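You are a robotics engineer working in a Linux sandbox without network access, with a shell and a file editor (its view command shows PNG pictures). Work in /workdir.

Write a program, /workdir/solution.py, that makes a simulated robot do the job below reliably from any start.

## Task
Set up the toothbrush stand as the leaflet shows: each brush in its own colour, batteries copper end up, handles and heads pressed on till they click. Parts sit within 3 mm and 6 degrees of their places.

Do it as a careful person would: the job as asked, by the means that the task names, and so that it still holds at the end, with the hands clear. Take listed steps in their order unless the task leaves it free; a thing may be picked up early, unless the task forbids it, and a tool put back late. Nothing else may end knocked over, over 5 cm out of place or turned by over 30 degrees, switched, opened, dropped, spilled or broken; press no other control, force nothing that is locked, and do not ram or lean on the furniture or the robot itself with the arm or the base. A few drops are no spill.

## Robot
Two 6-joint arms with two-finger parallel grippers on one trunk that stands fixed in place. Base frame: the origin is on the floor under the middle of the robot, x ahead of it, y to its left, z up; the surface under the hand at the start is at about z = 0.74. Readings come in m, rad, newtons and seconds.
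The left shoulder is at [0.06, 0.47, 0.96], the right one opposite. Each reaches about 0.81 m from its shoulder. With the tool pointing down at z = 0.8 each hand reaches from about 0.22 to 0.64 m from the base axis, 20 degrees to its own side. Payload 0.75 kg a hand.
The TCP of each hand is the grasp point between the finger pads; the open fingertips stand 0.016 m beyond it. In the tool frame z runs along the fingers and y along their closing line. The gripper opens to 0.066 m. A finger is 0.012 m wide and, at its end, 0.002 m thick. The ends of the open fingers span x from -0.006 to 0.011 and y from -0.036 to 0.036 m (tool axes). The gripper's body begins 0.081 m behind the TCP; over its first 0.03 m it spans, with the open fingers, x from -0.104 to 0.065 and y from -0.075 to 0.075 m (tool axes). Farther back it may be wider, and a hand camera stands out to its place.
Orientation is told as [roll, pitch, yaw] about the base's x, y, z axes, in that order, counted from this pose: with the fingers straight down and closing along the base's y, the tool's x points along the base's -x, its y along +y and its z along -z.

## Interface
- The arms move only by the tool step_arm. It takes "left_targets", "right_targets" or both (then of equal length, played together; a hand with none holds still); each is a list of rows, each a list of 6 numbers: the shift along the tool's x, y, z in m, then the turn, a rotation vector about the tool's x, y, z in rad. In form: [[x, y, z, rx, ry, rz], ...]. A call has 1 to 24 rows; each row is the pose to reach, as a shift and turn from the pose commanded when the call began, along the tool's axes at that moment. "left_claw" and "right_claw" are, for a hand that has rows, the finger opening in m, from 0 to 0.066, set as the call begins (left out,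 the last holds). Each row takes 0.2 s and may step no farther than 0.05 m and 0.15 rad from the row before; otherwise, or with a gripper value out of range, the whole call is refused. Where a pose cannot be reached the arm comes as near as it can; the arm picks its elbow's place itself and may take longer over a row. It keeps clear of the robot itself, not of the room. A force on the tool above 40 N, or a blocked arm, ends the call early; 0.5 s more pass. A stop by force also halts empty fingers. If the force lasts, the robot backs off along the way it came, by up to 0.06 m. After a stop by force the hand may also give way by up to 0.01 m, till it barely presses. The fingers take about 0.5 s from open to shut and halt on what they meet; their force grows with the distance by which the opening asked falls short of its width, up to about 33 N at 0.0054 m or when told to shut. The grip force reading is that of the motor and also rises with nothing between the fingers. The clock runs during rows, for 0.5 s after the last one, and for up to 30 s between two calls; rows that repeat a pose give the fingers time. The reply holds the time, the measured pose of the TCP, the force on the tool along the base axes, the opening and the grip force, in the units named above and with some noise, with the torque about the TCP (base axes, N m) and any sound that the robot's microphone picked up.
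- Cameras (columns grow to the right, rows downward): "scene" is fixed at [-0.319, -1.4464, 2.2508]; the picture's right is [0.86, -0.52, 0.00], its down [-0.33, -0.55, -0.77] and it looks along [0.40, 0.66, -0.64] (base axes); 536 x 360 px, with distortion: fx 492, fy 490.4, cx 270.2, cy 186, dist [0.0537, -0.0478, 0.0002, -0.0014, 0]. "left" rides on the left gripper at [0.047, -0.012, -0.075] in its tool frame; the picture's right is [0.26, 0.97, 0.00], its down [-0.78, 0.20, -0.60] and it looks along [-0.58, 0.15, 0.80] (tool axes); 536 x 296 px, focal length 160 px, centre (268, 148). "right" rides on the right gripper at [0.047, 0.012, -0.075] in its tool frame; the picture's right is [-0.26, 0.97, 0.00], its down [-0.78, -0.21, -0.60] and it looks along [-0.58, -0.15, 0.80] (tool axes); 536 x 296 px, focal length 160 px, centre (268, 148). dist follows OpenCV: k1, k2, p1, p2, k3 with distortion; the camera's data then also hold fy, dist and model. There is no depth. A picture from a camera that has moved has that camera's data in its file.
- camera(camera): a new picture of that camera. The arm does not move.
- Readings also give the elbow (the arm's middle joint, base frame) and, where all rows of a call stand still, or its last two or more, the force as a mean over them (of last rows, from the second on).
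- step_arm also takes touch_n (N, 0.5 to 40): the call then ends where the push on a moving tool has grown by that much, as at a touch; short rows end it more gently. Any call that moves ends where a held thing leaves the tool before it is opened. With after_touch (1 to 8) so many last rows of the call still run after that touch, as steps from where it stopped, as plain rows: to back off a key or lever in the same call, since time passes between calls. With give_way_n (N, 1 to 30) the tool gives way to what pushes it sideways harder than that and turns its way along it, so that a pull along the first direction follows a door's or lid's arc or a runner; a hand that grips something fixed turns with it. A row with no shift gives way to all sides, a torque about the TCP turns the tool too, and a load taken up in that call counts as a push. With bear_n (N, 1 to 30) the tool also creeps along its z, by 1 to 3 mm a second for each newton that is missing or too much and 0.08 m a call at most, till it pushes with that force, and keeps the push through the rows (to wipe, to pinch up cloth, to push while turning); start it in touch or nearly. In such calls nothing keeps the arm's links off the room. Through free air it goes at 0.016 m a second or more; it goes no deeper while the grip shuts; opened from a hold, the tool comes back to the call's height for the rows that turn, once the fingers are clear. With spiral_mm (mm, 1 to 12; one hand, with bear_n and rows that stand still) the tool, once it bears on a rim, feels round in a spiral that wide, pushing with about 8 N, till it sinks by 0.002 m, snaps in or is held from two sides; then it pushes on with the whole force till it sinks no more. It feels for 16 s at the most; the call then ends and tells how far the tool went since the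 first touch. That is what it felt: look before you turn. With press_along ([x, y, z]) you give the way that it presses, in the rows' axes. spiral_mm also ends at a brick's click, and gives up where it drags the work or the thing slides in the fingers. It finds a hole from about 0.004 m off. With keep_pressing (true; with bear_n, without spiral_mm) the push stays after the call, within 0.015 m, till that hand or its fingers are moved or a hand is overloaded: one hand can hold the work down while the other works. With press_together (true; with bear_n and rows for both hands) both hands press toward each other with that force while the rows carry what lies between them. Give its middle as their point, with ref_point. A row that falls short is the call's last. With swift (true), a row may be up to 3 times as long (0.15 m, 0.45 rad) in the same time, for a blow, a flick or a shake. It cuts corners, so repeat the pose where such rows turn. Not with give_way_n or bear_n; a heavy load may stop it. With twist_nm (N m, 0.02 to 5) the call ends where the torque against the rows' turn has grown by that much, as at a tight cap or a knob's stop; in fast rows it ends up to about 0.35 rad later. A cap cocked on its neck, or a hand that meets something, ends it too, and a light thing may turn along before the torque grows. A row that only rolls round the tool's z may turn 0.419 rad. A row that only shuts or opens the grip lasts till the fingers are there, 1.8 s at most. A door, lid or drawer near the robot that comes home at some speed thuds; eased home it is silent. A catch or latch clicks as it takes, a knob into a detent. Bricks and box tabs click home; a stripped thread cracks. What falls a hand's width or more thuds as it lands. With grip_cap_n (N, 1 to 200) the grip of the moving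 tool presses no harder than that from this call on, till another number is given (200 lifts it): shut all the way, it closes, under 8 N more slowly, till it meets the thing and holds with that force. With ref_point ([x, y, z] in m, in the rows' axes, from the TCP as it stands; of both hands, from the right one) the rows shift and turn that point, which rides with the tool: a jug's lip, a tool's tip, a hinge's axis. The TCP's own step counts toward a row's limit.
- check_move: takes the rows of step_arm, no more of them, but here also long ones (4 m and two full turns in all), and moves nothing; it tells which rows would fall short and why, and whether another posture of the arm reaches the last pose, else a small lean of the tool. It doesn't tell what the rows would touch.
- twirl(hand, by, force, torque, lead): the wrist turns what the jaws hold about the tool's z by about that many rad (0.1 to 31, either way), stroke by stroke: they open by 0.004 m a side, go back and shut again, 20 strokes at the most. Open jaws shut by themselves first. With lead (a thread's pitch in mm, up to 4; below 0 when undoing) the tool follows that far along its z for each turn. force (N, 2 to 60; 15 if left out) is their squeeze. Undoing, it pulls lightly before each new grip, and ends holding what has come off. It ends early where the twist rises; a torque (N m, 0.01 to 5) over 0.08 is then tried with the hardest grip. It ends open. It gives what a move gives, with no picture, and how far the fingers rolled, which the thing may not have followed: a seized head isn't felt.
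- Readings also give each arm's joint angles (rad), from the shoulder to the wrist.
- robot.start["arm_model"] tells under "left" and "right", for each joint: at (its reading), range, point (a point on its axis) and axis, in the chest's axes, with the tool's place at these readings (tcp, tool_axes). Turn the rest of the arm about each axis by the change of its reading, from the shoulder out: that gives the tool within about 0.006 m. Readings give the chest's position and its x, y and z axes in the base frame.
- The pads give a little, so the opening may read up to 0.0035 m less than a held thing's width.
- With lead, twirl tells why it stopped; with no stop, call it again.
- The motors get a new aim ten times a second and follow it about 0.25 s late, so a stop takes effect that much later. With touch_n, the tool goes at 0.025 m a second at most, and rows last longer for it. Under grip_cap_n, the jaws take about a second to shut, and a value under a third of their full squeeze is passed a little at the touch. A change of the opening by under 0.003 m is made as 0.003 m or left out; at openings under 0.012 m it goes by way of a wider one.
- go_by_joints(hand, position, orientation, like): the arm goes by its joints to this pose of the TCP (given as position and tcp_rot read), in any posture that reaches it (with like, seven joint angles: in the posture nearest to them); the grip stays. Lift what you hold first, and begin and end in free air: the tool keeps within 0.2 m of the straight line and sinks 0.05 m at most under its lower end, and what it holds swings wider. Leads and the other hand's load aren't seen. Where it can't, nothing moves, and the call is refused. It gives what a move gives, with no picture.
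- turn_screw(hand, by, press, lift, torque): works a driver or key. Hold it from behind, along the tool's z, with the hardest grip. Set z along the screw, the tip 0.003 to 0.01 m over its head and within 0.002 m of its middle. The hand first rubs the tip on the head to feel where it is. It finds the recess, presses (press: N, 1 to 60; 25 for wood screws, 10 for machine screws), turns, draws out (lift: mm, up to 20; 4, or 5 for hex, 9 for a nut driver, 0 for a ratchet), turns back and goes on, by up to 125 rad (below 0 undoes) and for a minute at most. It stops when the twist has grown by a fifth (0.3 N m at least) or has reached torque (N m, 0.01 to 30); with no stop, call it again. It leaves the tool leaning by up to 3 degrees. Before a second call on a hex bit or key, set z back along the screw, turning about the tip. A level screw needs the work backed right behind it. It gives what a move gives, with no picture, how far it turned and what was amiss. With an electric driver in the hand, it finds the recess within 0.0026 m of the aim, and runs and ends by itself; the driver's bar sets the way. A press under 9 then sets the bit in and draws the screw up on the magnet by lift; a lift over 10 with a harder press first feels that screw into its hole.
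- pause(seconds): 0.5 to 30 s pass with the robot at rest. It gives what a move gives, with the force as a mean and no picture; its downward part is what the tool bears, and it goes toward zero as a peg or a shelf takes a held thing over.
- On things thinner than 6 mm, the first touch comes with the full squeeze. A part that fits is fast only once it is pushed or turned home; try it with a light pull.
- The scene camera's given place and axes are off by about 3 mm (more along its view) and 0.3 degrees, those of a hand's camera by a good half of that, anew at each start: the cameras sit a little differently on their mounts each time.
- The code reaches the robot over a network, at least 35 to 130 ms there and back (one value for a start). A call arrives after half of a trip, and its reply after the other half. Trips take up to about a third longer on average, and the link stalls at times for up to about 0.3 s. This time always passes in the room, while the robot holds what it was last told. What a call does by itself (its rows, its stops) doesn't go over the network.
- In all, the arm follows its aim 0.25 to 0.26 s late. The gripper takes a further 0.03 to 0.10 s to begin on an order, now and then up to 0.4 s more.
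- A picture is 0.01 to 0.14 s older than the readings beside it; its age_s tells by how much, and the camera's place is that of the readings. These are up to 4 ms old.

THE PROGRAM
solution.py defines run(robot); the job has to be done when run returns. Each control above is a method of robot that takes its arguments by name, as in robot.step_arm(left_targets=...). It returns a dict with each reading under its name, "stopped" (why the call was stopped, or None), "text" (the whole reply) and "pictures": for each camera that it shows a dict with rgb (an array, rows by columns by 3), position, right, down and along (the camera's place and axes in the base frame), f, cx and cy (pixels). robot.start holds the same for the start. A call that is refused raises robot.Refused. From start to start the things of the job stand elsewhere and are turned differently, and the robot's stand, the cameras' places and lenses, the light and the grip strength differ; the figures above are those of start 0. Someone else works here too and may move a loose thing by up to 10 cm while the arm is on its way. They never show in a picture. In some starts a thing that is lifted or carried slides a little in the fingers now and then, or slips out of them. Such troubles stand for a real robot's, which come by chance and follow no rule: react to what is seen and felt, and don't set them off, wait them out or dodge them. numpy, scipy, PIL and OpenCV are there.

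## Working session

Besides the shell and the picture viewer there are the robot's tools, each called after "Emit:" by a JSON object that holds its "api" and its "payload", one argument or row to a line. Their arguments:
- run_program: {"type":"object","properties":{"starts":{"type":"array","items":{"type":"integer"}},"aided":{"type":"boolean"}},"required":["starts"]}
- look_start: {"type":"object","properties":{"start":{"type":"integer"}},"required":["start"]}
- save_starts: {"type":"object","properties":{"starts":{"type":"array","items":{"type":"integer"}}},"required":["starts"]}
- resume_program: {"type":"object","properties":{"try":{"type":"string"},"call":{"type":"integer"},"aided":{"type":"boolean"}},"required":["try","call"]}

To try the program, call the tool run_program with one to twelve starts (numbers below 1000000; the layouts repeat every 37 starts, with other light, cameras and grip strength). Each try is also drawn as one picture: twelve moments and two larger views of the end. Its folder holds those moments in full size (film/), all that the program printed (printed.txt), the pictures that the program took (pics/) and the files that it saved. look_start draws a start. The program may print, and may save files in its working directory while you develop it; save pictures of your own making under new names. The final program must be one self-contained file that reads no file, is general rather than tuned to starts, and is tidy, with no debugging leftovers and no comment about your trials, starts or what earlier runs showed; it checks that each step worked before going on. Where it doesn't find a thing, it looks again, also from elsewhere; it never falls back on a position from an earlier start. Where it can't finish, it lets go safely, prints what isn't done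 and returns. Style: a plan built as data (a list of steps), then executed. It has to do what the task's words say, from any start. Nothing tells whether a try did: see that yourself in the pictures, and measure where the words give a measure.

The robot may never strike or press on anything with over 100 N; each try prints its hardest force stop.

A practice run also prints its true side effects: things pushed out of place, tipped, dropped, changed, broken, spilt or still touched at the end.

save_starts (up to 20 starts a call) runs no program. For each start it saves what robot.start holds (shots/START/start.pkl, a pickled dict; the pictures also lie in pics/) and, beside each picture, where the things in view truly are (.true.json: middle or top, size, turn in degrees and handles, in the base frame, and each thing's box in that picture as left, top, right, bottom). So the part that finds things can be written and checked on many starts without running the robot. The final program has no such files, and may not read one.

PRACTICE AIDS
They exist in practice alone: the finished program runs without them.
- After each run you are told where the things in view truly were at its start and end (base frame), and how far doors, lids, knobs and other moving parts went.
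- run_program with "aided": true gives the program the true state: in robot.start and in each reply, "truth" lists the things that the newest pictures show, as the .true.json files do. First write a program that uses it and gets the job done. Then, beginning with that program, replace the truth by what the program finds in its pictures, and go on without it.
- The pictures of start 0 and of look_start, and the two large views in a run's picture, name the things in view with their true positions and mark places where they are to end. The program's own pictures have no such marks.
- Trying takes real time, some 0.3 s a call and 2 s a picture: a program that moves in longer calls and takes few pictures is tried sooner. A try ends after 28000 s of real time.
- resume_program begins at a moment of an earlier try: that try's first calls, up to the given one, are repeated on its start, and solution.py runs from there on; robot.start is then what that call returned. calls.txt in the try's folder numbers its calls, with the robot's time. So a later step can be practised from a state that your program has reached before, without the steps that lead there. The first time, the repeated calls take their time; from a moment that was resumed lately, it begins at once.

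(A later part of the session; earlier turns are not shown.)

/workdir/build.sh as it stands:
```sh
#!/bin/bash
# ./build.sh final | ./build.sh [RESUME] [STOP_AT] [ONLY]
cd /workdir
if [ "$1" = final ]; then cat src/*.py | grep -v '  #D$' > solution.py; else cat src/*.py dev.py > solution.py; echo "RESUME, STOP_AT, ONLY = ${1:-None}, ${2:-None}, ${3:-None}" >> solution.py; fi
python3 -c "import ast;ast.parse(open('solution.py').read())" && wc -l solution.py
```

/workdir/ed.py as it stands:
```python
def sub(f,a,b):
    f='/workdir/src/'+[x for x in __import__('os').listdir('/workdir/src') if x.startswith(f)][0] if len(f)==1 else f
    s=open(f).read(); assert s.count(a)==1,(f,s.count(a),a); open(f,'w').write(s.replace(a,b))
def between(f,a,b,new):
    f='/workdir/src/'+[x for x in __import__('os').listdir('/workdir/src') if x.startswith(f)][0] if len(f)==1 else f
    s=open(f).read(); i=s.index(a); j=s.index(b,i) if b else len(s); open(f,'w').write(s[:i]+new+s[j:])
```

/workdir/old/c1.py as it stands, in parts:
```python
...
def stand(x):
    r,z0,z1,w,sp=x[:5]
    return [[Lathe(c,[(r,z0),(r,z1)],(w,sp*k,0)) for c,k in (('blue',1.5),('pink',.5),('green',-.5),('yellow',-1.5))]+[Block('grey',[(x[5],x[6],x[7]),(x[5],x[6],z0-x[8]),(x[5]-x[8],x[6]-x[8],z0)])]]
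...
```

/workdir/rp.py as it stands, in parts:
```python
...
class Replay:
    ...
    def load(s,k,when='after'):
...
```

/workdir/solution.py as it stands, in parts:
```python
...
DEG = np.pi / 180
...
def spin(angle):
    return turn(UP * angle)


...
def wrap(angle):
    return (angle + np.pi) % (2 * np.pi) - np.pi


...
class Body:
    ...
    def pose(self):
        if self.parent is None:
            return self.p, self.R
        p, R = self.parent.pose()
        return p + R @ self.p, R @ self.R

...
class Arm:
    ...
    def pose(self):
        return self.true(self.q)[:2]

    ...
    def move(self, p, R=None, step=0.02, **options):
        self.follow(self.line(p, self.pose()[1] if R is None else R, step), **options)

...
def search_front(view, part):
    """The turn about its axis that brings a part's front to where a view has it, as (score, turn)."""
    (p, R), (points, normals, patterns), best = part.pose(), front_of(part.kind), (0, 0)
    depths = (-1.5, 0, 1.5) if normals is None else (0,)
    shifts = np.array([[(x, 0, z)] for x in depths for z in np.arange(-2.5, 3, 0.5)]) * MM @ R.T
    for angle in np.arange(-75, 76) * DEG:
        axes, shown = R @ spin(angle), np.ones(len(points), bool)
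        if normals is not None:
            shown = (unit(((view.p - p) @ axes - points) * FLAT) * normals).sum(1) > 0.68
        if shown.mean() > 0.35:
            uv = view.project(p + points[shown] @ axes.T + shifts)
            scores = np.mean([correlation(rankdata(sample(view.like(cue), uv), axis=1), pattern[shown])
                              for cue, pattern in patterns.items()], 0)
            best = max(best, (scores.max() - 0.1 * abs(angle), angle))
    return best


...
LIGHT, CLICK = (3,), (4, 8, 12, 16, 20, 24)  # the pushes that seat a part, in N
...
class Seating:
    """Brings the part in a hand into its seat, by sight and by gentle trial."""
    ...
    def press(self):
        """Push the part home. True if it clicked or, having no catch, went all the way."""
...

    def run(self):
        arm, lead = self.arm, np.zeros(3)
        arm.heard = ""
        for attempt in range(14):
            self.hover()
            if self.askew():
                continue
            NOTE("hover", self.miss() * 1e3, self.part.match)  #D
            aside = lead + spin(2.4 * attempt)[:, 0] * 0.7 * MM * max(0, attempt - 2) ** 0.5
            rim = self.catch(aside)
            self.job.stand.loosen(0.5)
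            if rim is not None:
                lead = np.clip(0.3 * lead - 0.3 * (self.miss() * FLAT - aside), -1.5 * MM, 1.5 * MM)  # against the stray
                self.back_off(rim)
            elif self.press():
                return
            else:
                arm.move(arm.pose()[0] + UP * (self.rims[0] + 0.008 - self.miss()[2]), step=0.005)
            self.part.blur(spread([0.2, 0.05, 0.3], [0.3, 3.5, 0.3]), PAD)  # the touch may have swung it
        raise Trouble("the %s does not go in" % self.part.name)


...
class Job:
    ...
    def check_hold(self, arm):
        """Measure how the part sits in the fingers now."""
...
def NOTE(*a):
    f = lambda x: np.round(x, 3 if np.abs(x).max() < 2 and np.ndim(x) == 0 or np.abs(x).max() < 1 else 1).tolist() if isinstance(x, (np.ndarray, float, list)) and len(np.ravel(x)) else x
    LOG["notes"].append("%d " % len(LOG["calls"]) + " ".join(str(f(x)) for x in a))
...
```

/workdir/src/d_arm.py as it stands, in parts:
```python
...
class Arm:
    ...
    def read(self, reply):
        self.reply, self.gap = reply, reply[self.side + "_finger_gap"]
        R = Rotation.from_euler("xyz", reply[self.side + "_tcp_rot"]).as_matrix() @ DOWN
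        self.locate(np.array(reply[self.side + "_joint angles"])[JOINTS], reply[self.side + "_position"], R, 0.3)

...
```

Emit:
{"api": "run_program", "payload": {
  "starts": [80,81,82,83,84,85,86,87,88,89,90,91],
  "aided": true
}}

```text
start 80: the program ran to its end; ended at 920 s after 592 calls; force stops 0; side effects: none; picture: runs/031_start80/film.png
truly, at the start (base frame, m): toothbrush stand middle [0.559, 0.034, 0.755], turned -86.0 degrees; sand timer middle [0.757, 0.388, 0.79], turned -69.0 degrees; mint toothpaste tube middle [0.64, -0.28, 0.81], turned -90.0 degrees; rinsing beaker middle [0.716, 0.495, 0.788], turned -69.0 degrees; battery cup middle [0.644, 0.375, 0.769], turned -69.0 degrees; toothbrush battery middle [0.515, 0.462, 0.773], turned -69.0 degrees; battery cup middle [0.599, 0.494, 0.769], turned -69.0 degrees; toothbrush battery middle [0.538, 0.402, 0.773], turned -69.0 degrees; battery cup middle [0.667, 0.315, 0.769], turned -69.0 degrees; toothbrush battery middle [0.56, 0.343, 0.773], turned -69.0 degrees; battery cup middle [0.622, 0.435, 0.769], turned -69.0 degrees; toothbrush battery middle [0.583, 0.283, 0.773], turned -69.0 degrees; brush handle middle [0.535, -0.248, 0.8], turned -90.0 degrees; brush head middle [0.428, -0.376, 0.785], turned -90.0 degrees; brush handle middle [0.535, -0.376, 0.8], turned -90.0 degrees; brush head middle [0.428, -0.312, 0.785], turned -90.0 degrees
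truly, at the end (base frame, m): toothbrush stand middle [0.333, -0.011, 0.755], turned -74.0 degrees; sand timer middle [0.338, 0.084, 0.798], turned -38.0 degrees; mint toothpaste tube middle [0.362, 0.003, 0.818], turned -73.0 degrees; rinsing beaker middle [0.387, -0.087, 0.796], turned -68.0 degrees; battery cup middle [0.306, -0.053, 0.777], turned -79.0 degrees; battery cup middle [0.325, -0.115, 0.777], turned -97.0 degrees; brush handle middle [0.269, 0.071, 0.842], turned -72.0 degrees; brush head middle [0.267, 0.07, 0.913], turned -73.0 degrees; brush handle middle [0.287, 0.009, 0.842], turned -75.0 degrees; brush head middle [0.286, 0.008, 0.913], turned -74.0 degrees; brush handle middle [0.306, -0.053, 0.842], turned -74.0 degrees; brush head middle [0.304, -0.053, 0.913], turned -73.0 degrees; brush handle middle [0.325, -0.115, 0.842], turned -74.0 degrees; brush head middle [0.323, -0.116, 0.913], turned -73.0 degrees; brush board middle [0.539, -0.28, 0.752], turned -90.0 degrees; battery board middle [0.652, 0.412, 0.75], turned -69.0 degrees

start 81: the program ran to its end; ended at 979 s after 615 calls; force stops 0; side effects: none; picture: runs/031_start81/film.png
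truly, at the start (base frame, m): toothbrush stand middle [0.593, 0.044, 0.755], turned -99.0 degrees; sand timer middle [0.75, 0.381, 0.79], turned -71.0 degrees; mint toothpaste tube middle [0.64, -0.28, 0.81], turned -90.0 degrees; rinsing beaker middle [0.713, 0.491, 0.788], turned -71.0 degrees; battery cup middle [0.637, 0.373, 0.769], turned -71.0 degrees; toothbrush battery middle [0.51, 0.466, 0.773], turned -71.0 degrees; battery cup middle [0.596, 0.494, 0.769], turned -71.0 degrees; toothbrush battery middle [0.531, 0.405, 0.773], turned -71.0 degrees; battery cup middle [0.657, 0.312, 0.769], turned -71.0 degrees; toothbrush battery middle [0.551, 0.344, 0.773], turned -71.0 degrees; battery cup middle [0.616, 0.434, 0.769], turned -71.0 degrees; toothbrush battery middle [0.572, 0.284, 0.773], turned -71.0 degrees; brush handle middle [0.535, -0.248, 0.8], turned -90.0 degrees; brush head middle [0.428, -0.376, 0.785], turned -90.0 degrees; brush handle middle [0.535, -0.376, 0.8], turned -90.0 degrees; brush head middle [0.428, -0.312, 0.785], turned -90.0 degrees
truly, at the end (base frame, m): toothbrush stand middle [0.323, -0.014, 0.755], turned -73.0 degrees; sand timer middle [0.327, 0.081, 0.798], turned -38.0 degrees; mint toothpaste tube middle [0.352, 0.0, 0.818], turned -73.0 degrees; rinsing beaker middle [0.376, -0.09, 0.796], turned -84.0 degrees; battery cup middle [0.258, 0.068, 0.777], turned -39.0 degrees; battery cup middle [0.277, 0.007, 0.777], turned -70.0 degrees; battery cup middle [0.295, -0.056, 0.777], turned -84.0 degrees; battery cup middle [0.315, -0.118, 0.777], turned -103.0 degrees; brush handle middle [0.258, 0.068, 0.842], turned -73.0 degrees; brush head middle [0.256, 0.067, 0.913], turned -73.0 degrees; brush handle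 middle [0.277, 0.007, 0.842], turned -74.0 degrees; brush head middle [0.275, 0.006, 0.913], turned -74.0 degrees; brush handle middle [0.295, -0.056, 0.842], turned -73.0 degrees; brush head middle [0.293, -0.056, 0.913], turned -74.0 degrees; brush handle middle [0.315, -0.118, 0.842], turned -73.0 degrees; brush head middle [0.313, -0.119, 0.913], turned -71.0 degrees

start 82: the program ran to its end; ended at 920 s after 592 calls; force stops 0; side effects: none; picture: runs/031_start82/film.png
truly, at the start (base frame, m): toothbrush stand middle [0.552, 0.026, 0.755], turned -87.0 degrees; sand timer middle [0.772, 0.332, 0.79], turned -85.0 degrees; mint toothpaste tube middle [0.632, -0.263, 0.81], turned -89.0 degrees; rinsing beaker middle [0.761, 0.446, 0.788], turned -85.0 degrees; battery cup middle [0.66, 0.349, 0.769], turned -85.0 degrees; toothbrush battery middle [0.558, 0.469, 0.773], turned -85.0 degrees; battery cup middle [0.648, 0.477, 0.769], turned -85.0 degrees; toothbrush battery middle [0.564, 0.405, 0.773], turned -85.0 degrees; battery cup middle [0.665, 0.286, 0.769], turned -85.0 degrees; toothbrush battery middle [0.57, 0.341, 0.773], turned -85.0 degrees; battery cup middle [0.654, 0.413, 0.769], turned -85.0 degrees; toothbrush battery middle [0.576, 0.277, 0.773], turned -85.0 degrees; brush handle middle [0.527, -0.232, 0.8], turned -89.0 degrees; brush head middle [0.421, -0.361, 0.785], turned -89.0 degrees; brush handle middle [0.528, -0.36, 0.8], turned -89.0 degrees; brush head middle [0.42, -0.297, 0.785], turned -89.0 degrees
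truly, at the end (base frame, m): toothbrush stand middle [0.322, -0.001, 0.755], turned -75.0 degrees; sand timer middle [0.329, 0.094, 0.798], turned -53.0 degrees; mint toothpaste tube middle [0.351, 0.012, 0.818], turned -74.0 degrees; rinsing beaker middle [0.373, -0.078, 0.796], turned -84.0 degrees; battery cup middle [0.293, -0.042, 0.777], turned -81.0 degrees; battery cup middle [0.31, -0.105, 0.777], turned -101.0 degrees; brush handle middle [0.26, 0.083, 0.842], turned -74.0 degrees; brush head middle [0.258, 0.083, 0.913], turned -79.0 degrees; brush handle middle [0.277, 0.02, 0.842], turned -75.0 degrees; brush head middle [0.275, 0.02, 0.913], turned -73.0 degrees; brush handle middle [0.293, -0.042, 0.842], turned -74.0 degrees; brush head middle [0.291, -0.042, 0.913], turned -74.0 degrees; brush handle middle [0.31, -0.105, 0.842], turned -77.0 degrees; brush head middle [0.308, -0.105, 0.913], turned -76.0 degrees; brush board middle [0.533, -0.263, 0.752], turned -89.0 degrees

start 83: the program ran to its end; ended at 925 s after 592 calls; force stops 0; side effects: none; picture: runs/031_start83/film.png
truly, at the start (base frame, m): toothbrush stand middle [0.577, 0.004, 0.755], turned -90.0 degrees; sand timer middle [0.7, 0.333, 0.79], turned -91.0 degrees; mint toothpaste tube middle [0.631, -0.287, 0.81], turned -92.0 degrees; rinsing beaker middle [0.701, 0.448, 0.788], turned -91.0 degrees; battery cup middle [0.59, 0.362, 0.769], turned -91.0 degrees; toothbrush battery middle [0.502, 0.491, 0.773], turned -91.0 degrees; battery cup middle [0.592, 0.49, 0.769], turned -91.0 degrees; toothbrush battery middle [0.501, 0.427, 0.773], turned -91.0 degrees; battery cup middle [0.589, 0.298, 0.769], turned -91.0 degrees; toothbrush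 battery middle [0.5, 0.363, 0.773], turned -91.0 degrees; battery cup middle [0.591, 0.426, 0.769], turned -91.0 degrees; toothbrush battery middle [0.499, 0.299, 0.773], turned -91.0 degrees; brush handle middle [0.527, -0.252, 0.8], turned -92.0 degrees; brush head middle [0.417, -0.376, 0.785], turned -92.0 degrees; brush handle middle [0.523, -0.38, 0.8], turned -92.0 degrees; brush head middle [0.418, -0.312, 0.785], turned -92.0 degrees
truly, at the end (base frame, m): toothbrush stand middle [0.325, -0.017, 0.755], turned -74.0 degrees; sand timer middle [0.331, 0.078, 0.798], turned -60.0 degrees; mint toothpaste tube middle [0.354, -0.004, 0.818], turned -73.0 degrees; rinsing beaker middle [0.377, -0.093, 0.796], turned -90.0 degrees; battery cup middle [0.297, -0.059, 0.777], turned -74.0 degrees; battery cup middle [0.315, -0.122, 0.777], turned -104.0 degrees; brush handle middle [0.262, 0.066, 0.842], turned -72.0 degrees; brush head middle [0.26, 0.066, 0.913], turned -75.0 degrees; brush handle middle [0.279, 0.004, 0.842], turned -74.0 degrees; brush head middle [0.277, 0.003, 0.913], turned -73.0 degrees; brush handle middle [0.297, -0.059, 0.842], turned -74.0 degrees; brush head middle [0.295, -0.059, 0.913], turned -74.0 degrees; brush handle middle [0.315, -0.122, 0.842], turned -75.0 degrees; brush head middle [0.313, -0.122, 0.913], turned -74.0 degrees; brush board middle [0.531, -0.284, 0.752], turned -92.0 degrees; battery board middle [0.61, 0.394, 0.75], turned -91.0 degrees

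start 84: the program ran to its end; ended at 978 s after 631 calls; force stops 0; side effects: none; picture: runs/031_start84/film.png
truly, at the start (base frame, m): toothbrush stand middle [0.543, 0.013, 0.755], turned -79.0 degrees; sand timer middle [0.769, 0.357, 0.79], turned -78.0 degrees; mint toothpaste tube middle [0.64, -0.28, 0.81], turned -90.0 degrees; rinsing beaker middle [0.745, 0.469, 0.788], turned -78.0 degrees; battery cup middle [0.656, 0.361, 0.769], turned -78.0 degrees; toothbrush battery middle [0.541, 0.467, 0.773], turned -78.0 degrees; battery cup middle [0.629, 0.486, 0.769], turned -78.0 degrees; toothbrush battery middle [0.554, 0.405, 0.773], turned -78.0 degrees; battery cup middle [0.669, 0.299, 0.769], turned -78.0 degrees; toothbrush battery middle [0.568, 0.342, 0.773], turned -78.0 degrees; battery cup middle [0.642, 0.424, 0.769], turned -78.0 degrees; toothbrush battery middle [0.581, 0.28, 0.773], turned -78.0 degrees; brush handle middle [0.535, -0.248, 0.8], turned -90.0 degrees; brush head middle [0.428, -0.376, 0.785], turned -90.0 degrees; brush handle middle [0.535, -0.376, 0.8], turned -90.0 degrees; brush head middle [0.428, -0.312, 0.785], turned -90.0 degrees
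truly, at the end (base frame, m): toothbrush stand middle [0.313, -0.024, 0.755], turned -75.0 degrees; sand timer middle [0.32, 0.07, 0.798], turned -31.0 degrees; mint toothpaste tube middle [0.342, -0.011, 0.818], turned -74.0 degrees; rinsing beaker middle [0.365, -0.101, 0.796], turned -77.0 degrees; battery cup middle [0.251, 0.06, 0.777], turned -44.0 degrees; battery cup middle [0.285, -0.066, 0.777], turned -74.0 degrees; battery cup middle [0.303, -0.128, 0.777], turned -106.0 degrees; brush handle middle [0.251, 0.06, 0.842], turned -74.0 degrees; brush head middle [0.249, 0.059, 0.913], turned -74.0 degrees; brush handle middle [0.268, -0.003, 0.842], turned -75.0 degrees; brush head middle [0.266, -0.003, 0.913], turned -75.0 degrees; brush handle middle [0.285, -0.066, 0.842], turned -76.0 degrees; brush head middle [0.283, -0.067, 0.913], turned -74.0 degrees; brush handle middle [0.303, -0.128, 0.842], turned -74.0 degrees; brush head middle [0.301, -0.128, 0.913], turned -72.0 degrees; brush board middle [0.541, -0.285, 0.752], turned -89.0 degrees
Trouble in fit cup blue - the blue cup is not where it was

start 85: the program ran to its end; ended at 913 s after 589 calls; force stops 0; side effects: none; picture: runs/031_start85/film.png
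truly, at the start (base frame, m): toothbrush stand middle [0.554, 0.038, 0.755], turned -99.0 degrees; sand timer middle [0.722, 0.304, 0.79], turned -95.0 degrees; mint toothpaste tube middle [0.64, -0.28, 0.81], turned -90.0 degrees; rinsing beaker middle [0.733, 0.418, 0.788], turned -95.0 degrees; battery cup middle [0.615, 0.342, 0.769], turned -95.0 degrees; toothbrush battery middle [0.538, 0.478, 0.773], turned -95.0 degrees; battery cup middle [0.627, 0.47, 0.769], turned -95.0 degrees; toothbrush battery middle [0.532, 0.415, 0.773], turned -95.0 degrees; battery cup middle [0.609, 0.279, 0.769], turned -95.0 degrees; toothbrush battery middle [0.526, 0.351, 0.773], turned -95.0 degrees; battery cup middle [0.621, 0.406, 0.769], turned -95.0 degrees; toothbrush battery middle [0.519, 0.287, 0.773], turned -95.0 degrees; brush handle middle [0.535, -0.248, 0.8], turned -90.0 degrees; brush head middle [0.428, -0.376, 0.785], turned -90.0 degrees; brush handle middle [0.535, -0.376, 0.8], turned -90.0 degrees; brush head middle [0.428, -0.312, 0.785], turned -90.0 degrees
truly, at the end (base frame, m): toothbrush stand middle [0.326, -0.015, 0.755], turned -73.0 degrees; sand timer middle [0.331, 0.08, 0.798], turned -64.0 degrees; mint toothpaste tube middle [0.355, -0.001, 0.818], turned -73.0 degrees; rinsing beaker middle [0.38, -0.09, 0.796], turned -107.0 degrees; battery cup middle [0.298, -0.057, 0.777], turned -78.0 degrees; battery cup middle [0.317, -0.12, 0.777], turned -98.0 degrees; brush handle middle [0.261, 0.068, 0.842], turned -74.0 degrees; brush head middle [0.26, 0.067, 0.913], turned -74.0 degrees; brush handle middle [0.28, 0.006, 0.842], turned -74.0 degrees; brush head middle [0.278, 0.005, 0.913], turned -74.0 degrees; brush handle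 middle [0.298, -0.057, 0.842], turned -75.0 degrees; brush head middle [0.296, -0.058, 0.913], turned -74.0 degrees; brush handle middle [0.317, -0.12, 0.842], turned -75.0 degrees; brush head middle [0.315, -0.12, 0.913], turned -74.0 degrees; brush board middle [0.539, -0.28, 0.752], turned -90.0 degrees; battery board middle [0.638, 0.372, 0.75], turned -95.0 degrees

start 86: the program ran to its end; ended at 965 s after 617 calls; force stops 0; side effects: none; picture: runs/031_start86/film.png
truly, at the start (base frame, m): toothbrush stand middle [0.578, 0.054, 0.755], turned -100.0 degrees; sand timer middle [0.711, 0.352, 0.79], turned -89.0 degrees; mint toothpaste tube middle [0.64, -0.28, 0.81], turned -90.0 degrees; rinsing beaker middle [0.71, 0.467, 0.788], turned -89.0 degrees; battery cup middle [0.601, 0.379, 0.769], turned -89.0 degrees; toothbrush battery middle [0.51, 0.506, 0.773], turned -89.0 degrees; battery cup middle [0.6, 0.507, 0.769], turned -89.0 degrees; toothbrush battery middle [0.51, 0.442, 0.773], turned -89.0 degrees; battery cup middle [0.602, 0.315, 0.769], turned -89.0 degrees; toothbrush battery middle [0.511, 0.378, 0.773], turned -89.0 degrees; battery cup middle [0.6, 0.443, 0.769], turned -89.0 degrees; toothbrush battery middle [0.512, 0.314, 0.773], turned -89.0 degrees; brush handle middle [0.535, -0.248, 0.8], turned -90.0 degrees; brush head middle [0.428, -0.376, 0.785], turned -90.0 degrees; brush handle middle [0.535, -0.376, 0.8], turned -90.0 degrees; brush head middle [0.428, -0.312, 0.785], turned -90.0 degrees
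truly, at the end (base frame, m): toothbrush stand middle [0.322, -0.014, 0.755], turned -73.0 degrees; sand timer middle [0.325, 0.081, 0.798], turned -58.0 degrees; mint toothpaste tube middle [0.35, 0.001, 0.818], turned -72.0 degrees; rinsing beaker middle [0.375, -0.089, 0.796], turned -102.0 degrees; battery cup middle [0.256, 0.068, 0.777], turned -56.0 degrees; battery cup middle [0.276, 0.006, 0.777], turned -103.0 degrees; battery cup middle [0.295, -0.057, 0.777], turned -85.0 degrees; battery cup middle [0.314, -0.118, 0.777], turned -103.0 degrees; brush handle middle [0.256, 0.068, 0.842], turned -72.0 degrees; brush head middle [0.254, 0.067, 0.913], turned -73.0 degrees; brush handle middle [0.276, 0.006, 0.842], turned -74.0 degrees; brush head middle [0.274, 0.006, 0.913], turned -72.0 degrees; brush handle middle [0.295, -0.057, 0.842], turned -73.0 degrees; brush head middle [0.293, -0.057, 0.913], turned -73.0 degrees; brush handle middle [0.314, -0.118, 0.842], turned -73.0 degrees; brush head middle [0.312, -0.119, 0.913], turned -72.0 degrees
Trouble in drag left - the stand is not where it was

start 87: the program ran to its end; ended at 1009 s after 639 calls; force stops 0; side effects: none; picture: runs/031_start87/film.png
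truly, at the start (base frame, m): toothbrush stand middle [0.591, 0.046, 0.755], turned -104.0 degrees; sand timer middle [0.746, 0.36, 0.79], turned -85.0 degrees; mint toothpaste tube middle [0.64, -0.28, 0.81], turned -90.0 degrees; rinsing beaker middle [0.737, 0.475, 0.788], turned -85.0 degrees; battery cup middle [0.634, 0.379, 0.769], turned -85.0 degrees; toothbrush battery middle [0.534, 0.499, 0.773], turned -85.0 degrees; battery cup middle [0.624, 0.507, 0.769], turned -85.0 degrees; toothbrush battery middle [0.539, 0.435, 0.773], turned -85.0 degrees; battery cup middle [0.64, 0.315, 0.769], turned -85.0 degrees; toothbrush battery middle [0.545, 0.372, 0.773], turned -85.0 degrees; battery cup middle [0.629, 0.443, 0.769], turned -85.0 degrees; toothbrush battery middle [0.55, 0.308, 0.773], turned -85.0 degrees; brush handle middle [0.535, -0.248, 0.8], turned -90.0 degrees; brush head middle [0.428, -0.376, 0.785], turned -90.0 degrees; brush handle middle [0.535, -0.376, 0.8], turned -90.0 degrees; brush head middle [0.428, -0.312, 0.785], turned -90.0 degrees
truly, at the end (base frame, m): toothbrush stand middle [0.315, -0.012, 0.755], turned -73.0 degrees; sand timer middle [0.319, 0.083, 0.798], turned -22.0 degrees; mint toothpaste tube middle [0.344, 0.003, 0.818], turned -72.0 degrees; rinsing beaker middle [0.37, -0.086, 0.796], turned -82.0 degrees; battery cup middle [0.25, 0.071, 0.777], turned -56.0 degrees; battery cup middle [0.289, -0.054, 0.777], turned -81.0 degrees; battery cup middle [0.307, -0.116, 0.777], turned -103.0 degrees; brush handle middle [0.25, 0.071, 0.842], turned -71.0 degrees; brush head middle [0.248, 0.07, 0.913], turned -70.0 degrees; brush handle middle [0.269, 0.009, 0.842], turned -72.0 degrees; brush head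 middle [0.268, 0.008, 0.913], turned -73.0 degrees; brush handle middle [0.289, -0.054, 0.842], turned -74.0 degrees; brush head middle [0.287, -0.054, 0.913], turned -73.0 degrees; brush handle middle [0.307, -0.116, 0.842], turned -75.0 degrees; brush head middle [0.306, -0.117, 0.913], turned -73.0 degrees; brush board middle [0.54, -0.279, 0.752], turned -90.0 degrees
Trouble in fit cup yellow - the yellow cup is not where it was

start 88: the program ran to its end; ended at 948 s after 614 calls; force stops 0; side effects: none; picture: runs/031_start88/film.png
truly, at the start (base frame, m): toothbrush stand middle [0.587, 0.053, 0.755], turned -104.0 degrees; sand timer middle [0.708, 0.309, 0.79], turned -87.0 degrees; mint toothpaste tube middle [0.64, -0.28, 0.81], turned -90.0 degrees; rinsing beaker middle [0.703, 0.424, 0.788], turned -87.0 degrees; battery cup middle [0.597, 0.332, 0.769], turned -87.0 degrees; toothbrush battery middle [0.502, 0.456, 0.773], turned -87.0 degrees; battery cup middle [0.591, 0.46, 0.769], turned -87.0 degrees; toothbrush battery middle [0.504, 0.392, 0.773], turned -87.0 degrees; battery cup middle [0.6, 0.269, 0.769], turned -87.0 degrees; toothbrush battery middle [0.507, 0.328, 0.773], turned -87.0 degrees; battery cup middle [0.594, 0.396, 0.769], turned -87.0 degrees; toothbrush battery middle [0.51, 0.265, 0.773], turned -87.0 degrees; brush handle middle [0.535, -0.248, 0.8], turned -90.0 degrees; brush head middle [0.428, -0.376, 0.785], turned -90.0 degrees; brush handle middle [0.535, -0.376, 0.8], turned -90.0 degrees; brush head middle [0.428, -0.312, 0.785], turned -90.0 degrees
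truly, at the end (base frame, m): toothbrush stand middle [0.318, -0.02, 0.755], turned -74.0 degrees; sand timer middle [0.323, 0.075, 0.798], turned -41.0 degrees; mint toothpaste tube middle [0.347, -0.005, 0.818], turned -72.0 degrees; rinsing beaker middle [0.371, -0.095, 0.796], turned -100.0 degrees; battery cup middle [0.29, -0.061, 0.777], turned -88.0 degrees; battery cup middle [0.309, -0.123, 0.777], turned -106.0 degrees; brush handle middle [0.254, 0.064, 0.842], turned -73.0 degrees; brush head middle [0.252, 0.063, 0.913], turned -72.0 degrees; brush handle middle [0.272, 0.002, 0.842], turned -73.0 degrees; brush head middle [0.27, 0.001, 0.913], turned -72.0 degrees; brush handle middle [0.29, -0.061, 0.842], turned -74.0 degrees; brush head middle [0.289, -0.061, 0.913], turned -74.0 degrees; brush handle middle [0.309, -0.123, 0.842], turned -75.0 degrees; brush head middle [0.307, -0.124, 0.913], turned -74.0 degrees; brush board middle [0.54, -0.279, 0.752], turned -90.0 degrees; battery board middle [0.615, 0.366, 0.75], turned -87.0 degrees
Trouble in fit cup yellow - the yellow cup is not where it was

start 89: the program ran to its end; ended at 1044 s after 668 calls; force stops 0; side effects: none; picture: runs/031_start89/film.png
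truly, at the start (base frame, m): toothbrush stand middle [0.549, 0.032, 0.755], turned -96.0 degrees; sand timer middle [0.775, 0.352, 0.79], turned -81.0 degrees; mint toothpaste tube middle [0.64, -0.28, 0.81], turned -90.0 degrees; rinsing beaker middle [0.756, 0.465, 0.788], turned -81.0 degrees; battery cup middle [0.662, 0.362, 0.769], turned -81.0 degrees; toothbrush battery middle [0.552, 0.474, 0.773], turned -81.0 degrees; battery cup middle [0.641, 0.488, 0.769], turned -81.0 degrees; toothbrush battery middle [0.563, 0.41, 0.773], turned -81.0 degrees; battery cup middle [0.672, 0.299, 0.769], turned -81.0 degrees; toothbrush battery middle [0.573, 0.347, 0.773], turned -81.0 degrees; battery cup middle [0.651, 0.425, 0.769], turned -81.0 degrees; toothbrush battery middle [0.583, 0.284, 0.773], turned -81.0 degrees; brush handle middle [0.535, -0.248, 0.8], turned -90.0 degrees; brush head middle [0.428, -0.376, 0.785], turned -90.0 degrees; brush handle middle [0.535, -0.376, 0.8], turned -90.0 degrees; brush head middle [0.428, -0.312, 0.785], turned -90.0 degrees
truly, at the end (base frame, m): toothbrush stand middle [0.309, -0.02, 0.755], turned -73.0 degrees; sand timer middle [0.313, 0.075, 0.798], turned -19.0 degrees; mint toothpaste tube middle [0.338, -0.007, 0.818], turned -72.0 degrees; rinsing beaker middle [0.363, -0.096, 0.796], turned -79.0 degrees; battery cup middle [0.301, -0.125, 0.777], turned -97.0 degrees; brush handle middle [0.245, 0.062, 0.842], turned -76.0 degrees; brush head middle [0.243, 0.062, 0.913], turned -75.0 degrees; brush handle middle [0.263, 0.0, 0.842], turned -76.0 degrees; brush head middle [0.261, 0.0, 0.913], turned -75.0 degrees; brush handle middle [0.282, -0.063, 0.842], turned -75.0 degrees; brush head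 middle [0.28, -0.063, 0.913], turned -76.0 degrees; brush handle middle [0.301, -0.125, 0.842], turned -73.0 degrees; brush head middle [0.299, -0.125, 0.913], turned -74.0 degrees; brush board middle [0.561, -0.277, 0.752], turned -95.0 degrees
Trouble in fit handle blue - the blue handle is not where it was
Trouble in fit handle green - the green handle is not where it was
Trouble in fit head blue - the blue head is not where it was
Trouble in fit head pink - the pink head is not where it was
Trouble in fit head green - the green head is not where it was
Trouble in fit head yellow - the yellow head is not where it was

start 90: the program ran to its end; ended at 927 s after 608 calls; force stops 0; side effects: none; picture: runs/031_start90/film.png
truly, at the start (base frame, m): toothbrush stand middle [0.585, 0.02, 0.755], turned -96.0 degrees; sand timer middle [0.729, 0.338, 0.79], turned -81.0 degrees; mint toothpaste tube middle [0.64, -0.28, 0.81], turned -90.0 degrees; rinsing beaker middle [0.712, 0.451, 0.788], turned -81.0 degrees; battery cup middle [0.616, 0.349, 0.769], turned -81.0 degrees; toothbrush battery middle [0.508, 0.462, 0.773], turned -81.0 degrees; battery cup middle [0.597, 0.475, 0.769], turned -81.0 degrees; toothbrush battery middle [0.518, 0.399, 0.773], turned -81.0 degrees; battery cup middle [0.626, 0.286, 0.769], turned -81.0 degrees; toothbrush battery middle [0.527, 0.335, 0.773], turned -81.0 degrees; battery cup middle [0.606, 0.412, 0.769], turned -81.0 degrees; toothbrush battery middle [0.537, 0.272, 0.773], turned -81.0 degrees; brush handle middle [0.535, -0.248, 0.8], turned -90.0 degrees; brush head middle [0.428, -0.376, 0.785], turned -90.0 degrees; brush handle middle [0.535, -0.376, 0.8], turned -90.0 degrees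; brush head middle [0.428, -0.312, 0.785], turned -90.0 degrees
truly, at the end (base frame, m): toothbrush stand middle [0.327, -0.014, 0.755], turned -75.0 degrees; sand timer middle [0.334, 0.081, 0.798], turned -36.0 degrees; mint toothpaste tube middle [0.357, -0.001, 0.818], turned -76.0 degrees; rinsing beaker middle [0.377, -0.091, 0.796], turned -96.0 degrees; battery cup middle [0.266, 0.071, 0.777], turned -51.0 degrees; battery cup middle [0.281, 0.008, 0.777], turned -96.0 degrees; battery cup middle [0.298, -0.055, 0.777], turned -80.0 degrees; battery cup middle [0.314, -0.117, 0.777], turned -101.0 degrees; brush handle middle [0.266, 0.071, 0.842], turned -75.0 degrees; brush head middle [0.264, 0.071, 0.913], turned -76.0 degrees; brush handle middle [0.281, 0.008, 0.842], turned -86.0 degrees; brush head middle [0.28, 0.007, 0.913], turned -75.0 degrees; brush handle middle [0.298, -0.055, 0.842], turned -76.0 degrees; brush head middle [0.296, -0.055, 0.913], turned -75.0 degrees; brush handle middle [0.314, -0.117, 0.842], turned -78.0 degrees; brush head middle [0.312, -0.118, 0.913], turned -75.0 degrees

start 91: the program ran to its end; ended at 956 s after 602 calls; force stops 0; side effects: none; picture: runs/031_start91/film.png
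truly, at the start (base frame, m): toothbrush stand middle [0.538, 0.05, 0.755], turned -73.0 degrees; sand timer middle [0.723, 0.359, 0.79], turned -80.0 degrees; mint toothpaste tube middle [0.64, -0.28, 0.81], turned -90.0 degrees; rinsing beaker middle [0.703, 0.472, 0.788], turned -80.0 degrees; battery cup middle [0.61, 0.367, 0.769], turned -80.0 degrees; toothbrush battery middle [0.499, 0.477, 0.773], turned -80.0 degrees; battery cup middle [0.588, 0.493, 0.769], turned -80.0 degrees; toothbrush battery middle [0.51, 0.414, 0.773], turned -80.0 degrees; battery cup middle [0.621, 0.304, 0.769], turned -80.0 degrees; toothbrush battery middle [0.522, 0.351, 0.773], turned -80.0 degrees; battery cup middle [0.599, 0.43, 0.769], turned -80.0 degrees; toothbrush battery middle [0.533, 0.288, 0.773], turned -80.0 degrees; brush handle middle [0.535, -0.248, 0.8], turned -90.0 degrees; brush head middle [0.428, -0.376, 0.785], turned -90.0 degrees; brush handle middle [0.535, -0.376, 0.8], turned -90.0 degrees; brush head middle [0.428, -0.312, 0.785], turned -90.0 degrees
truly, at the end (base frame, m): toothbrush stand middle [0.323, -0.016, 0.755], turned -75.0 degrees; sand timer middle [0.329, 0.079, 0.798], turned -34.0 degrees; mint toothpaste tube middle [0.352, -0.003, 0.818], turned -74.0 degrees; rinsing beaker middle [0.374, -0.094, 0.796], turned -152.0 degrees; battery cup middle [0.295, -0.057, 0.777], turned -74.0 degrees; battery cup middle [0.312, -0.12, 0.777], turned -107.0 degrees; brush handle middle [0.261, 0.068, 0.842], turned -73.0 degrees; brush head middle [0.259, 0.067, 0.913], turned -74.0 degrees; brush handle middle [0.277, 0.006, 0.842], turned -74.0 degrees; brush head middle [0.275, 0.005, 0.913], turned -74.0 degrees; brush handle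 middle [0.295, -0.057, 0.842], turned -74.0 degrees; brush head middle [0.293, -0.058, 0.913], turned -75.0 degrees; brush handle middle [0.312, -0.12, 0.842], turned -73.0 degrees; brush head middle [0.31, -0.121, 0.913], turned -76.0 degrees; brush board middle [0.54, -0.282, 0.752], turned -90.0 degrees; battery board middle [0.623, 0.402, 0.75], turned -80.0 degrees
```

```bash
cd /workdir && python3 j.py 031
```

```text
031_start80 park left 591 | 19/19 max 1.8mm yaw +2,-1,+0,+0,+1,+0,+1,+1,+1 
   tries drag2 drag2 han2 | slips 6.0,1@381 2.0,0@281 | fronts 0.61,-30@527
031_start81 park left 614 | 19/19 max 1.6mm yaw +0,-1,+0,+0,+0,-1,-1,+2,+0 
   tries drag3 drag3 han2 | slips  | fronts 
031_start82 park left 591 | 19/19 max 1.6mm yaw +1,+0,+1,-2,-4,+2,+1,-1,+1 head0:0.2/-4/z+0/t0(age0)
   tries drag3 bat2 | slips 2.0,0@397 | fronts 0.41,1@498 0.41,-7@501 0.39,-2@505 0.75,-17@576
031_start83 park left 591 | 19/19 max 1.8mm yaw +2,+0,+0,-1,-1,+1,+0,+0,+1 
   tries drag4 han2 | slips  | fronts 
031_start84 park left 630 | 19/19 max 1.8mm yaw +1,+0,-1,+1,+1,+0,+1,+3,+1 
   tries drag2 tim2 drag3 han2 | slips 0.0,2@312 | fronts 
    233 TROUBLE the blue cup is not where it was
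031_start85 park left 588 | 19/19 max 2.2mm yaw -1,-1,-2,-2,-1,-1,-1,-1,+0 
   tries drag3 tub2 | slips  | fronts 
031_start86 park left 616 | 19/19 max 1.5mm yaw +1,-1,+0,+0,+0,+1,+0,+1,+1 
   tries drag3 bat2 bat2 drag3 han2 | slips -1.0,2@324 -0.5,4@289 | fronts 
    33 TROUBLE the stand is not where it was
031_start87 park left 638 | 19/19 max 1.5mm yaw +2,+1,-1,-2,+3,+0,+0,+0,+1 
   tries drag3 tim3 han2 | slips  | fronts 
    171 TROUBLE the yellow cup is not where it was
031_start88 park left 613 | 19/19 max 1.4mm yaw +1,+1,+0,-1,+2,+2,+0,+0,+2 
   tries drag3 drag3 | slips  | fronts 
    147 TROUBLE the yellow cup is not where it was
031_start89 park left 667 | 19/19 max 1.1mm yaw -3,-3,-2,+0,-2,-2,-3,-1,+1 
   tries drag3 tub2 drag3 | slips  | fronts 0.81,-7@435 0.83,-5@465 0.84,-7@499 0.82,-8@528 0.83,-5@560 0.83,-6@590
    416 TROUBLE the blue handle is not where it was
    483 TROUBLE the green handle is not where it was
    544 TROUBLE the blue head is not where it was
    576 TROUBLE the pink head is not where it was
    605 TROUBLE the green head is not where it was
    635 TROUBLE the yellow head is not where it was
031_start90 park left 607 | 19/19 max 2.5mm yaw +0,-11,-1,-3,-1,+0,+0,+0,-1 handle1:1.0/-11/z+0/t0(age0) battery3:2.5/+0/z+0/t0(age1)
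   tries drag3 drag2 han2 han2 | slips 2.0,0@462 -2.5,0@135 | fronts 
031_start91 park left 601 | 19/19 max 1.6mm yaw +2,+1,+1,+2,+1,+1,+0,-1,+1 
   tries drag2 drag3 | slips  | fronts 0.84,-6@584
```

```bash
cd /workdir && awk '/== fit handle pink/,/== fit handle green/' runs/031_start90/notes.txt | cut -c1-140 | grep -v 'expect\| over \|approach miss'; echo; awk '/== drag right/,/== fit handle pink/' runs/031_start89/notes.txt | cut -c1-200 | grep -v ' over \|approach miss' | head -50
```

```text
411 == fit handle pink
411 grip pink handle [1.1, 0.0, 0.0, 0.0]
421 gap 0.024 32.7
424 slip 0.9503768 0.0 0
424 front pink handle 0.848 1.0
424 held [4.4, 0.2, 50.1] -0.215 0.867
427 slip 0.85147274 0.0 0
427 front pink handle 0.847 1.0
427 held [4.3, 0.2, 50.1] -0.301 0.742
431 slip 0.9333007 0.0 0
431    snap 149 poor: tube 0.27/42
431 front pink handle 0.849 0.0
431 held [4.3, 0.2, 50.1] -0.311 0.686
431 hover [1.5, 2.1, 24.3] 0.686
432 down [-0.4, 1.8, 14.9] [0.0, 0.0, 0.0]
433 down [1.9, 3.7, 9.2] [0.0, 0.0, 0.0]
436 slip 0.94848067 0.0 0
436 front pink handle 0.851 0.0
436 held [4.2, 0.1, 50.2] -0.414 0.752
440 slip 0.93919134 0.0 0
440    snap 151 poor: tube 0.30/43
440 front pink handle 0.848 0.0
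440 held [4.2, 0.1, 50.2] -0.36 0.686
440 hover [0.5, 0.8, 24.2] 0.686
441 down [-0.5, -1.1, 13.2] [-0.6, -1.1, 0.0]
442 down [-0.8, -1.1, 2.2] [-0.6, -1.1, 0.0]
444 push 4 [-0.3, -0.5, 1.4] [3.0, 4.8, 13.5] 
445 HEARD snap
445 push 8 [-0.119, -0.428, 0.437] [5.3, 10.5, 19.0] snap
448 placed pink handle [-37.8, 32.7, 48.0] 0.686
448 == fit handle green

377 == drag right
377 drag left [4.4, -53.5] 23.2
377 stroke 0.521 left [-38.0, 97.5, 31.0] 0.0 5.0 expect 15.3
379    snap 134 poor: battery 0.44/30
379 expect stand 0.817 0.966
381    snap 135 poor: battery 0.33/35
381 expect stand 0.808 0.969
383    snap 136 poor: battery 0.13/53
385 dragged 0.032 [8.5, 5.1, 2.3]
388 stand score 0.84
388 drag left [16.5, 10.9] 16.3
388 stroke 1.342 right [-38.0, -97.5, 31.0] 0.0 5.0 expect 16.8
391    snap 138 poor: battery 0.27/31
391 expect stand 0.894 0.931
393    snap 139 poor: battery 0.27/36
393 expect stand 0.89 0.931
395    snap 140 poor: yellow cup 0.43/68; battery 0.10/53
397 dragged 0.031 [-2.1, 0.6, -2.6]
400 stand score 0.62
400    snap 141 poor: blue handle 0.28/63; green handle 0.37/84; yellow head 0.00/75
400 drag left [-8.5, 4.7] 9.0
400 stroke 1.557 left [-38.0, 97.5, 31.0] -90.0 5.0 expect 17.2
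403 expect stand 0.824 0.974
405    snap 143 poor: blue head 0.00/24
405 expect stand 0.829 0.974
410 dragged 0.031 [0.3, -0.2, 1.4]
413 stand score 0.79
413    snap 145 poor: pink head 0.02/21
413 drag left [10.5, 6.7] 4.7
413 == fit handle blue
414 grip blue handle [2.8, 15.0, 15.0, 15.0]
416    snap 146 poor: blue handle 0.21/151; pink handle 0.09/120; green handle 0.01/124; yellow handle 0.07/142
416 expect blue handle 0.213 0.484
416 TROUBLE the blue handle is not where it was
418    snap 147 poor: beaker 0.37/53; pink handle 0.16/50; green handle 0.00/91; yellow handle 0.31/110; green head 0.00/80; yellow head 0.00/72
420    snap 148 poor: green handle 0.11/104; yellow handle 0.23/97; blue head 0.39/75; pink head 0.00/79; green head 0.00/29
420 located blue handle [0.77, 0.76, 0.38, 0.359] [0.558, -0.253, 0.74] [0.0, 0.0, 1.0]
420    snap 149 poor: green handle 0.09/105; yellow handle 0.21/97; blue head 0.41/75; pink head 0.00/79; green head 0.00/26
420 grip blue handle [2.5, 0.0, 0.0, 10.0]
422    snap 150 poor: green handle 0.01/140; yellow handle 0.09/143
422 expect blue handle 0.846 0.858
424    snap 151 poor: green handle 0.01/145; yellow handle 0.09/152
424 expect blue handle 0.82 0.858
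426    snap 152 poor: green handle 0.01/203; yellow handle 0.05/164
428    snap 153 poor: green handle 0.02/191; yellow handle 0.06/159
430    snap 154 poor: green handle 0.02/208; yellow handle 0.05/175
432 gap 0.024 25.0
433    snap 155 poor: green handle 0.02/218; yellow handle 0.06/179
435 slip 0.9199315 0.0 0
435    snap 156 poor: green handle 0.01/211; yellow handle 0.07/208
```

```bash
cd /workdir && cat > z9.py <<'EOF'
import pickle,sys,glob,numpy as np
L=pickle.load(open(glob.glob('runs/%s*'%sys.argv[1])[-1]+'/log.pkl','rb')); at=np.array(eval(sys.argv[2])); last=None
for i,c in enumerate(L['calls']):
    T=c[2].get('truth') or []
    s=sorted((t['name'].split()[-1],t['yaw'],round(t['centre'][2]*1e3)) for t in T if np.hypot(*(np.array(t['centre'][:2])-at))<.008 and 'batt' not in t['name'].split()[-1])
    if s and s!=last and i>int(sys.argv[3]): print(i+1,c[0],s); last=s
EOF
python3 z9.py 031_start90 "(0.281,0.008)" 425; awk '/== fit head pink/,/== fit head green/' runs/031_start90/notes.txt | cut -c1-140 | grep -v 'expect\| over \|approach miss'; grep "==" runs/031_start90/notes.txt | tail -10
```

```text
427 camera [('cup', -97.0, 777)]
428 step_arm [('cup', -97.0, 777), ('handle', -76.0, 877)]
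429 step_arm [('cup', -97.0, 777), ('handle', -76.0, 869)]
430 step_arm [('cup', -97.0, 777), ('handle', -76.0, 866)]
432 step_arm [('cup', -97.0, 777), ('handle', -76.0, 856)]
433 step_arm [('cup', -96.0, 777), ('handle', -76.0, 851)]
434 step_arm [('cup', -96.0, 778), ('handle', -76.0, 857)]
435 step_arm [('cup', -96.0, 778)]
437 step_arm [('cup', -96.0, 778), ('handle', -76.0, 877)]
438 step_arm [('cup', -96.0, 778), ('handle', -76.0, 869)]
439 step_arm [('cup', -96.0, 778), ('handle', -76.0, 866)]
441 step_arm [('cup', -96.0, 778), ('handle', -86.0, 855)]
442 step_arm [('cup', -96.0, 777), ('handle', -86.0, 843)]
443 step_arm [('cup', -96.0, 778), ('handle', -86.0, 843)]
444 step_arm [('cup', -96.0, 777), ('handle', -86.0, 843)]
445 step_arm [('cup', -96.0, 777), ('handle', -86.0, 842)]
446 step_arm [('cup', -96.0, 778), ('handle', -86.0, 842)]
447 step_arm [('cup', -96.0, 777), ('handle', -86.0, 842)]
542 step_arm [('cup', -96.0, 777), ('handle', -86.0, 842), ('head', -76.0, 948)]
543 step_arm [('cup', -96.0, 777), ('handle', -86.0, 842), ('head', -75.0, 938)]
544 step_arm [('cup', -96.0, 777), ('handle', -86.0, 842), ('head', -75.0, 936)]
546 step_arm [('cup', -96.0, 778), ('handle', -86.0, 842), ('head', -75.0, 926)]
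547 step_arm [('cup', -96.0, 777), ('handle', -86.0, 842), ('head', -75.0, 917)]
548 step_arm [('cup', -96.0, 777), ('handle', -86.0, 842), ('head', -75.0, 912)]
549 step_arm [('cup', -96.0, 778), ('handle', -86.0, 842), ('head', -75.0, 913)]
550 step_arm [('cup', -96.0, 777), ('handle', -86.0, 842), ('head', -75.0, 913)]
526 == fit head pink
526 grip pink head [1.3, 0.0, 0.0, 5.0]
536 gap 0.013 32.6
539 slip 0.95108217 0.0 0
539 front pink head 0.782 0.0
539 held [3.8, -0.1, 20.1] 5.5 0.919
541 slip 0.8807665 0.0 0
541 front pink head 0.8 0.0
541 held [3.7, -0.1, 20.4] 5.0 0.909
545 slip 0.94273084 0.0 0
545 front pink head 0.846 0.0
545 held [3.6, -0.2, 20.5] 4.8 0.887
545 hover [1.2, 1.6, 23.1] 0.887
546 down [-0.1, 1.5, 12.9] [0.0, 0.0, 0.0]
548 HEARD snap
548 push 4 [-0.321, 0.746, -0.279] [-0.3, -1.3, 10.2] snap
551 placed pink head [-38.1, 32.4, 133.9] 0.887
551 == fit head green
377 == fit handle blue
411 == fit handle pink
448 == fit handle green
475 == fit handle yellow
501 == fit head blue
526 == fit head pink
551 == fit head green
578 == fit head yellow
603 == park right
604 == park left
```

```bash
cd /workdir && cat > z10.py <<'EOF'
import pickle,glob,re,numpy as np
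np.set_printoptions(precision=1,suppress=True,linewidth=200)
L=pickle.load(open('runs/031_start89/log.pkl','rb')); last=None
for i,c in enumerate(L['calls'][375:405],376):
    s=[(t['name'].split()[-1],t['centre'][:2],t['yaw']) for t in c[2].get('truth') or [] if t['name'] in('brush board','toothbrush stand')]
    if s and s!=last: print(i,s); last=s
L=pickle.load(open('runs/031_start82/log.pkl','rb'))
print([(i,[t['yaw'] for t in c[2].get('truth') or [] if 'head' in t['name'] and t['centre'][2]>.8]) for i,c in enumerate(L['calls'][496:510],497)])
rows=[]
for d in sorted(glob.glob('runs/02[2-9]_*')+glob.glob('runs/031_*')):
    try: N=open(d+'/notes.txt').read().split('\n')
    except: continue
    ph=None; prev=None; st=None
    for n in N:
        w=n.replace('[',' ').replace(']',' ').replace(',',' ').split()
        if w[1:3]==['==','drag']: ph=w[3]; prev=st=None
        elif w[1:2]==['==']: ph=None
        if not ph: continue
        want=3 if ph=='left' else 20
        if w[1:3]==['drag','left']:
            yaw=want-float(w[5])
            if st: rows.append((ph,st[0],st[1],st[2]-prev,yaw-prev,d[5:]))
            prev=yaw; st=None
        if w[1:2]==['stroke']: st=(w[3],float(w[5]),float(w[-1]))
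import collections
G=collections.defaultdict(list)
for r in rows: G[r[:3]].append(r[3:5])
for k,v in sorted(G.items()):
    v=np.array(v); print(k,len(v),'pred',v[:,0].mean().round(1),'slope %.2f'%(v[:,0]@v[:,1]/(v[:,0]@v[:,0])),'err mean %.1f sd %.1f'%((v[:,1]-v[:,0]).mean(),(v[:,1]-v[:,0]).std()))
for d in sorted(glob.glob('runs/02[2-5]_*')+glob.glob('runs/031_*')):
    L=pickle.load(open(d+'/log.pkl','rb')); B=[t['centre'][:2] for c in L['calls'] for t in c[2].get('truth') or [] if t['name']=='brush board']
    if B: print('%.0f'%(np.hypot(*(np.array(B[-1])-B[0]))*1e3),end=' ')
print([t for c in L['calls'] for t in c[2].get('truth') or [] if t['name']=='brush board'][0])
EOF
python3 z10.py | cut -c1-400
```

```text
376 [('stand', [0.311, 0.034], -93.0)]
385 [('stand', [0.298, -0.03], -86.0)]
397 [('stand', [0.319, -0.018], -78.0)]
[(497, [-90.0]), (498, [-90.0]), (499, [-87.0]), (500, [-86.0]), (501, [-86.0]), (502, [-79.0]), (503, [-78.0]), (504, [-78.0]), (505, [-78.0]), (506, [-78.0]), (507, [-78.0]), (508, [-79.0]), (509, [-79.0]), (510, [-79.0])]
('left', 'left', -97.5) 32 pred -9.3 slope 0.60 err mean 3.9 sd 1.2
('left', 'left', -32.5) 75 pred -16.9 slope 0.48 err mean 9.2 sd 6.0
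('left', 'left', 32.5) 122 pred 18.6 slope 0.57 err mean -7.6 sd 7.9
('left', 'left', 97.5) 21 pred -2.3 slope 0.59 err mean 1.4 sd 3.9
('left', 'right', -32.5) 4 pred -24.6 slope 0.77 err mean 5.7 sd 2.2
('right', 'left', -32.5) 6 pred 10.2 slope 0.57 err mean -4.4 sd 0.6
('right', 'left', 32.5) 29 pred 15.4 slope 0.28 err mean -11.1 sd 3.8
('right', 'left', 97.5) 37 pred 11.6 slope 0.54 err mean -4.9 sd 3.9
('right', 'right', -97.5) 29 pred 8.2 slope 0.69 err mean -2.6 sd 1.2
('right', 'right', -32.5) 6 pred 11.0 slope 0.81 err mean -2.1 sd 1.3Traceback (most recent call last):
  File "/workdir/z10.py", line 33, in <module>
    print([t for c in L['calls'] for t in c[2].get('truth') or [] if t['name']=='brush board'][0])
          ~~~~~~~~~~~~~~~~~~~~~~~~~~~~~~~~~~~~~~~~~~~~~~~~~~~~~~~~~~~~~~~~~~~~~~~~~~~~~~~~~~~~^^^
IndexError: list index out of range
```

```bash
cd /workdir && cat > e2.py <<'EOF'
from ed import *
sub('h','''    def run(self):
        arm, lead''','''    def square(self):
        """See that a part in its seat still faces front; if it has spun in the fingers, turn it back."""
        for _ in range(4):
            self.job.check_hold(self.arm)
            twist = wrap(self.job.stand.yaw() - self.part.yaw())
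            NOTE("square", twist / DEG)  #D
            if abs(twist) < 2.5 * DEG:
                return
            (p, R), foot = self.arm.pose(), self.part.pose()[0]
            self.arm.move(foot + spin(twist) @ (p - foot), spin(twist) @ R, 0.004)
        print("Not done: the %s does not turn to the front" % self.part.name)

    def run(self):
        arm, lead''')
sub('h','''            elif self.press():
                return
''','''            elif self.press():
                return self.square() if self.spec.pushes is CLICK else None
''')
sub('f','(scores.max() - 0.1 * abs(angle), angle)','(scores.max() * (1 - 0.12 * abs(angle)), angle)')
EOF
python3 e2.py; ./build.sh "('031_start90',475)" "('fit','head','pink')"; cat >> solution.py <<'EOF'
_sq = Seating.square
def _square(self):
    (p, R), foot = self.arm.pose(), self.part.pose()[0]
    self.arm.move(foot + spin(0.26) @ (p - foot), spin(0.26) @ R, 0.004); NOTE("TEXT twisted")
    _sq(self)
Seating.square = _square
EOF
```

```text
1696 solution.py
```

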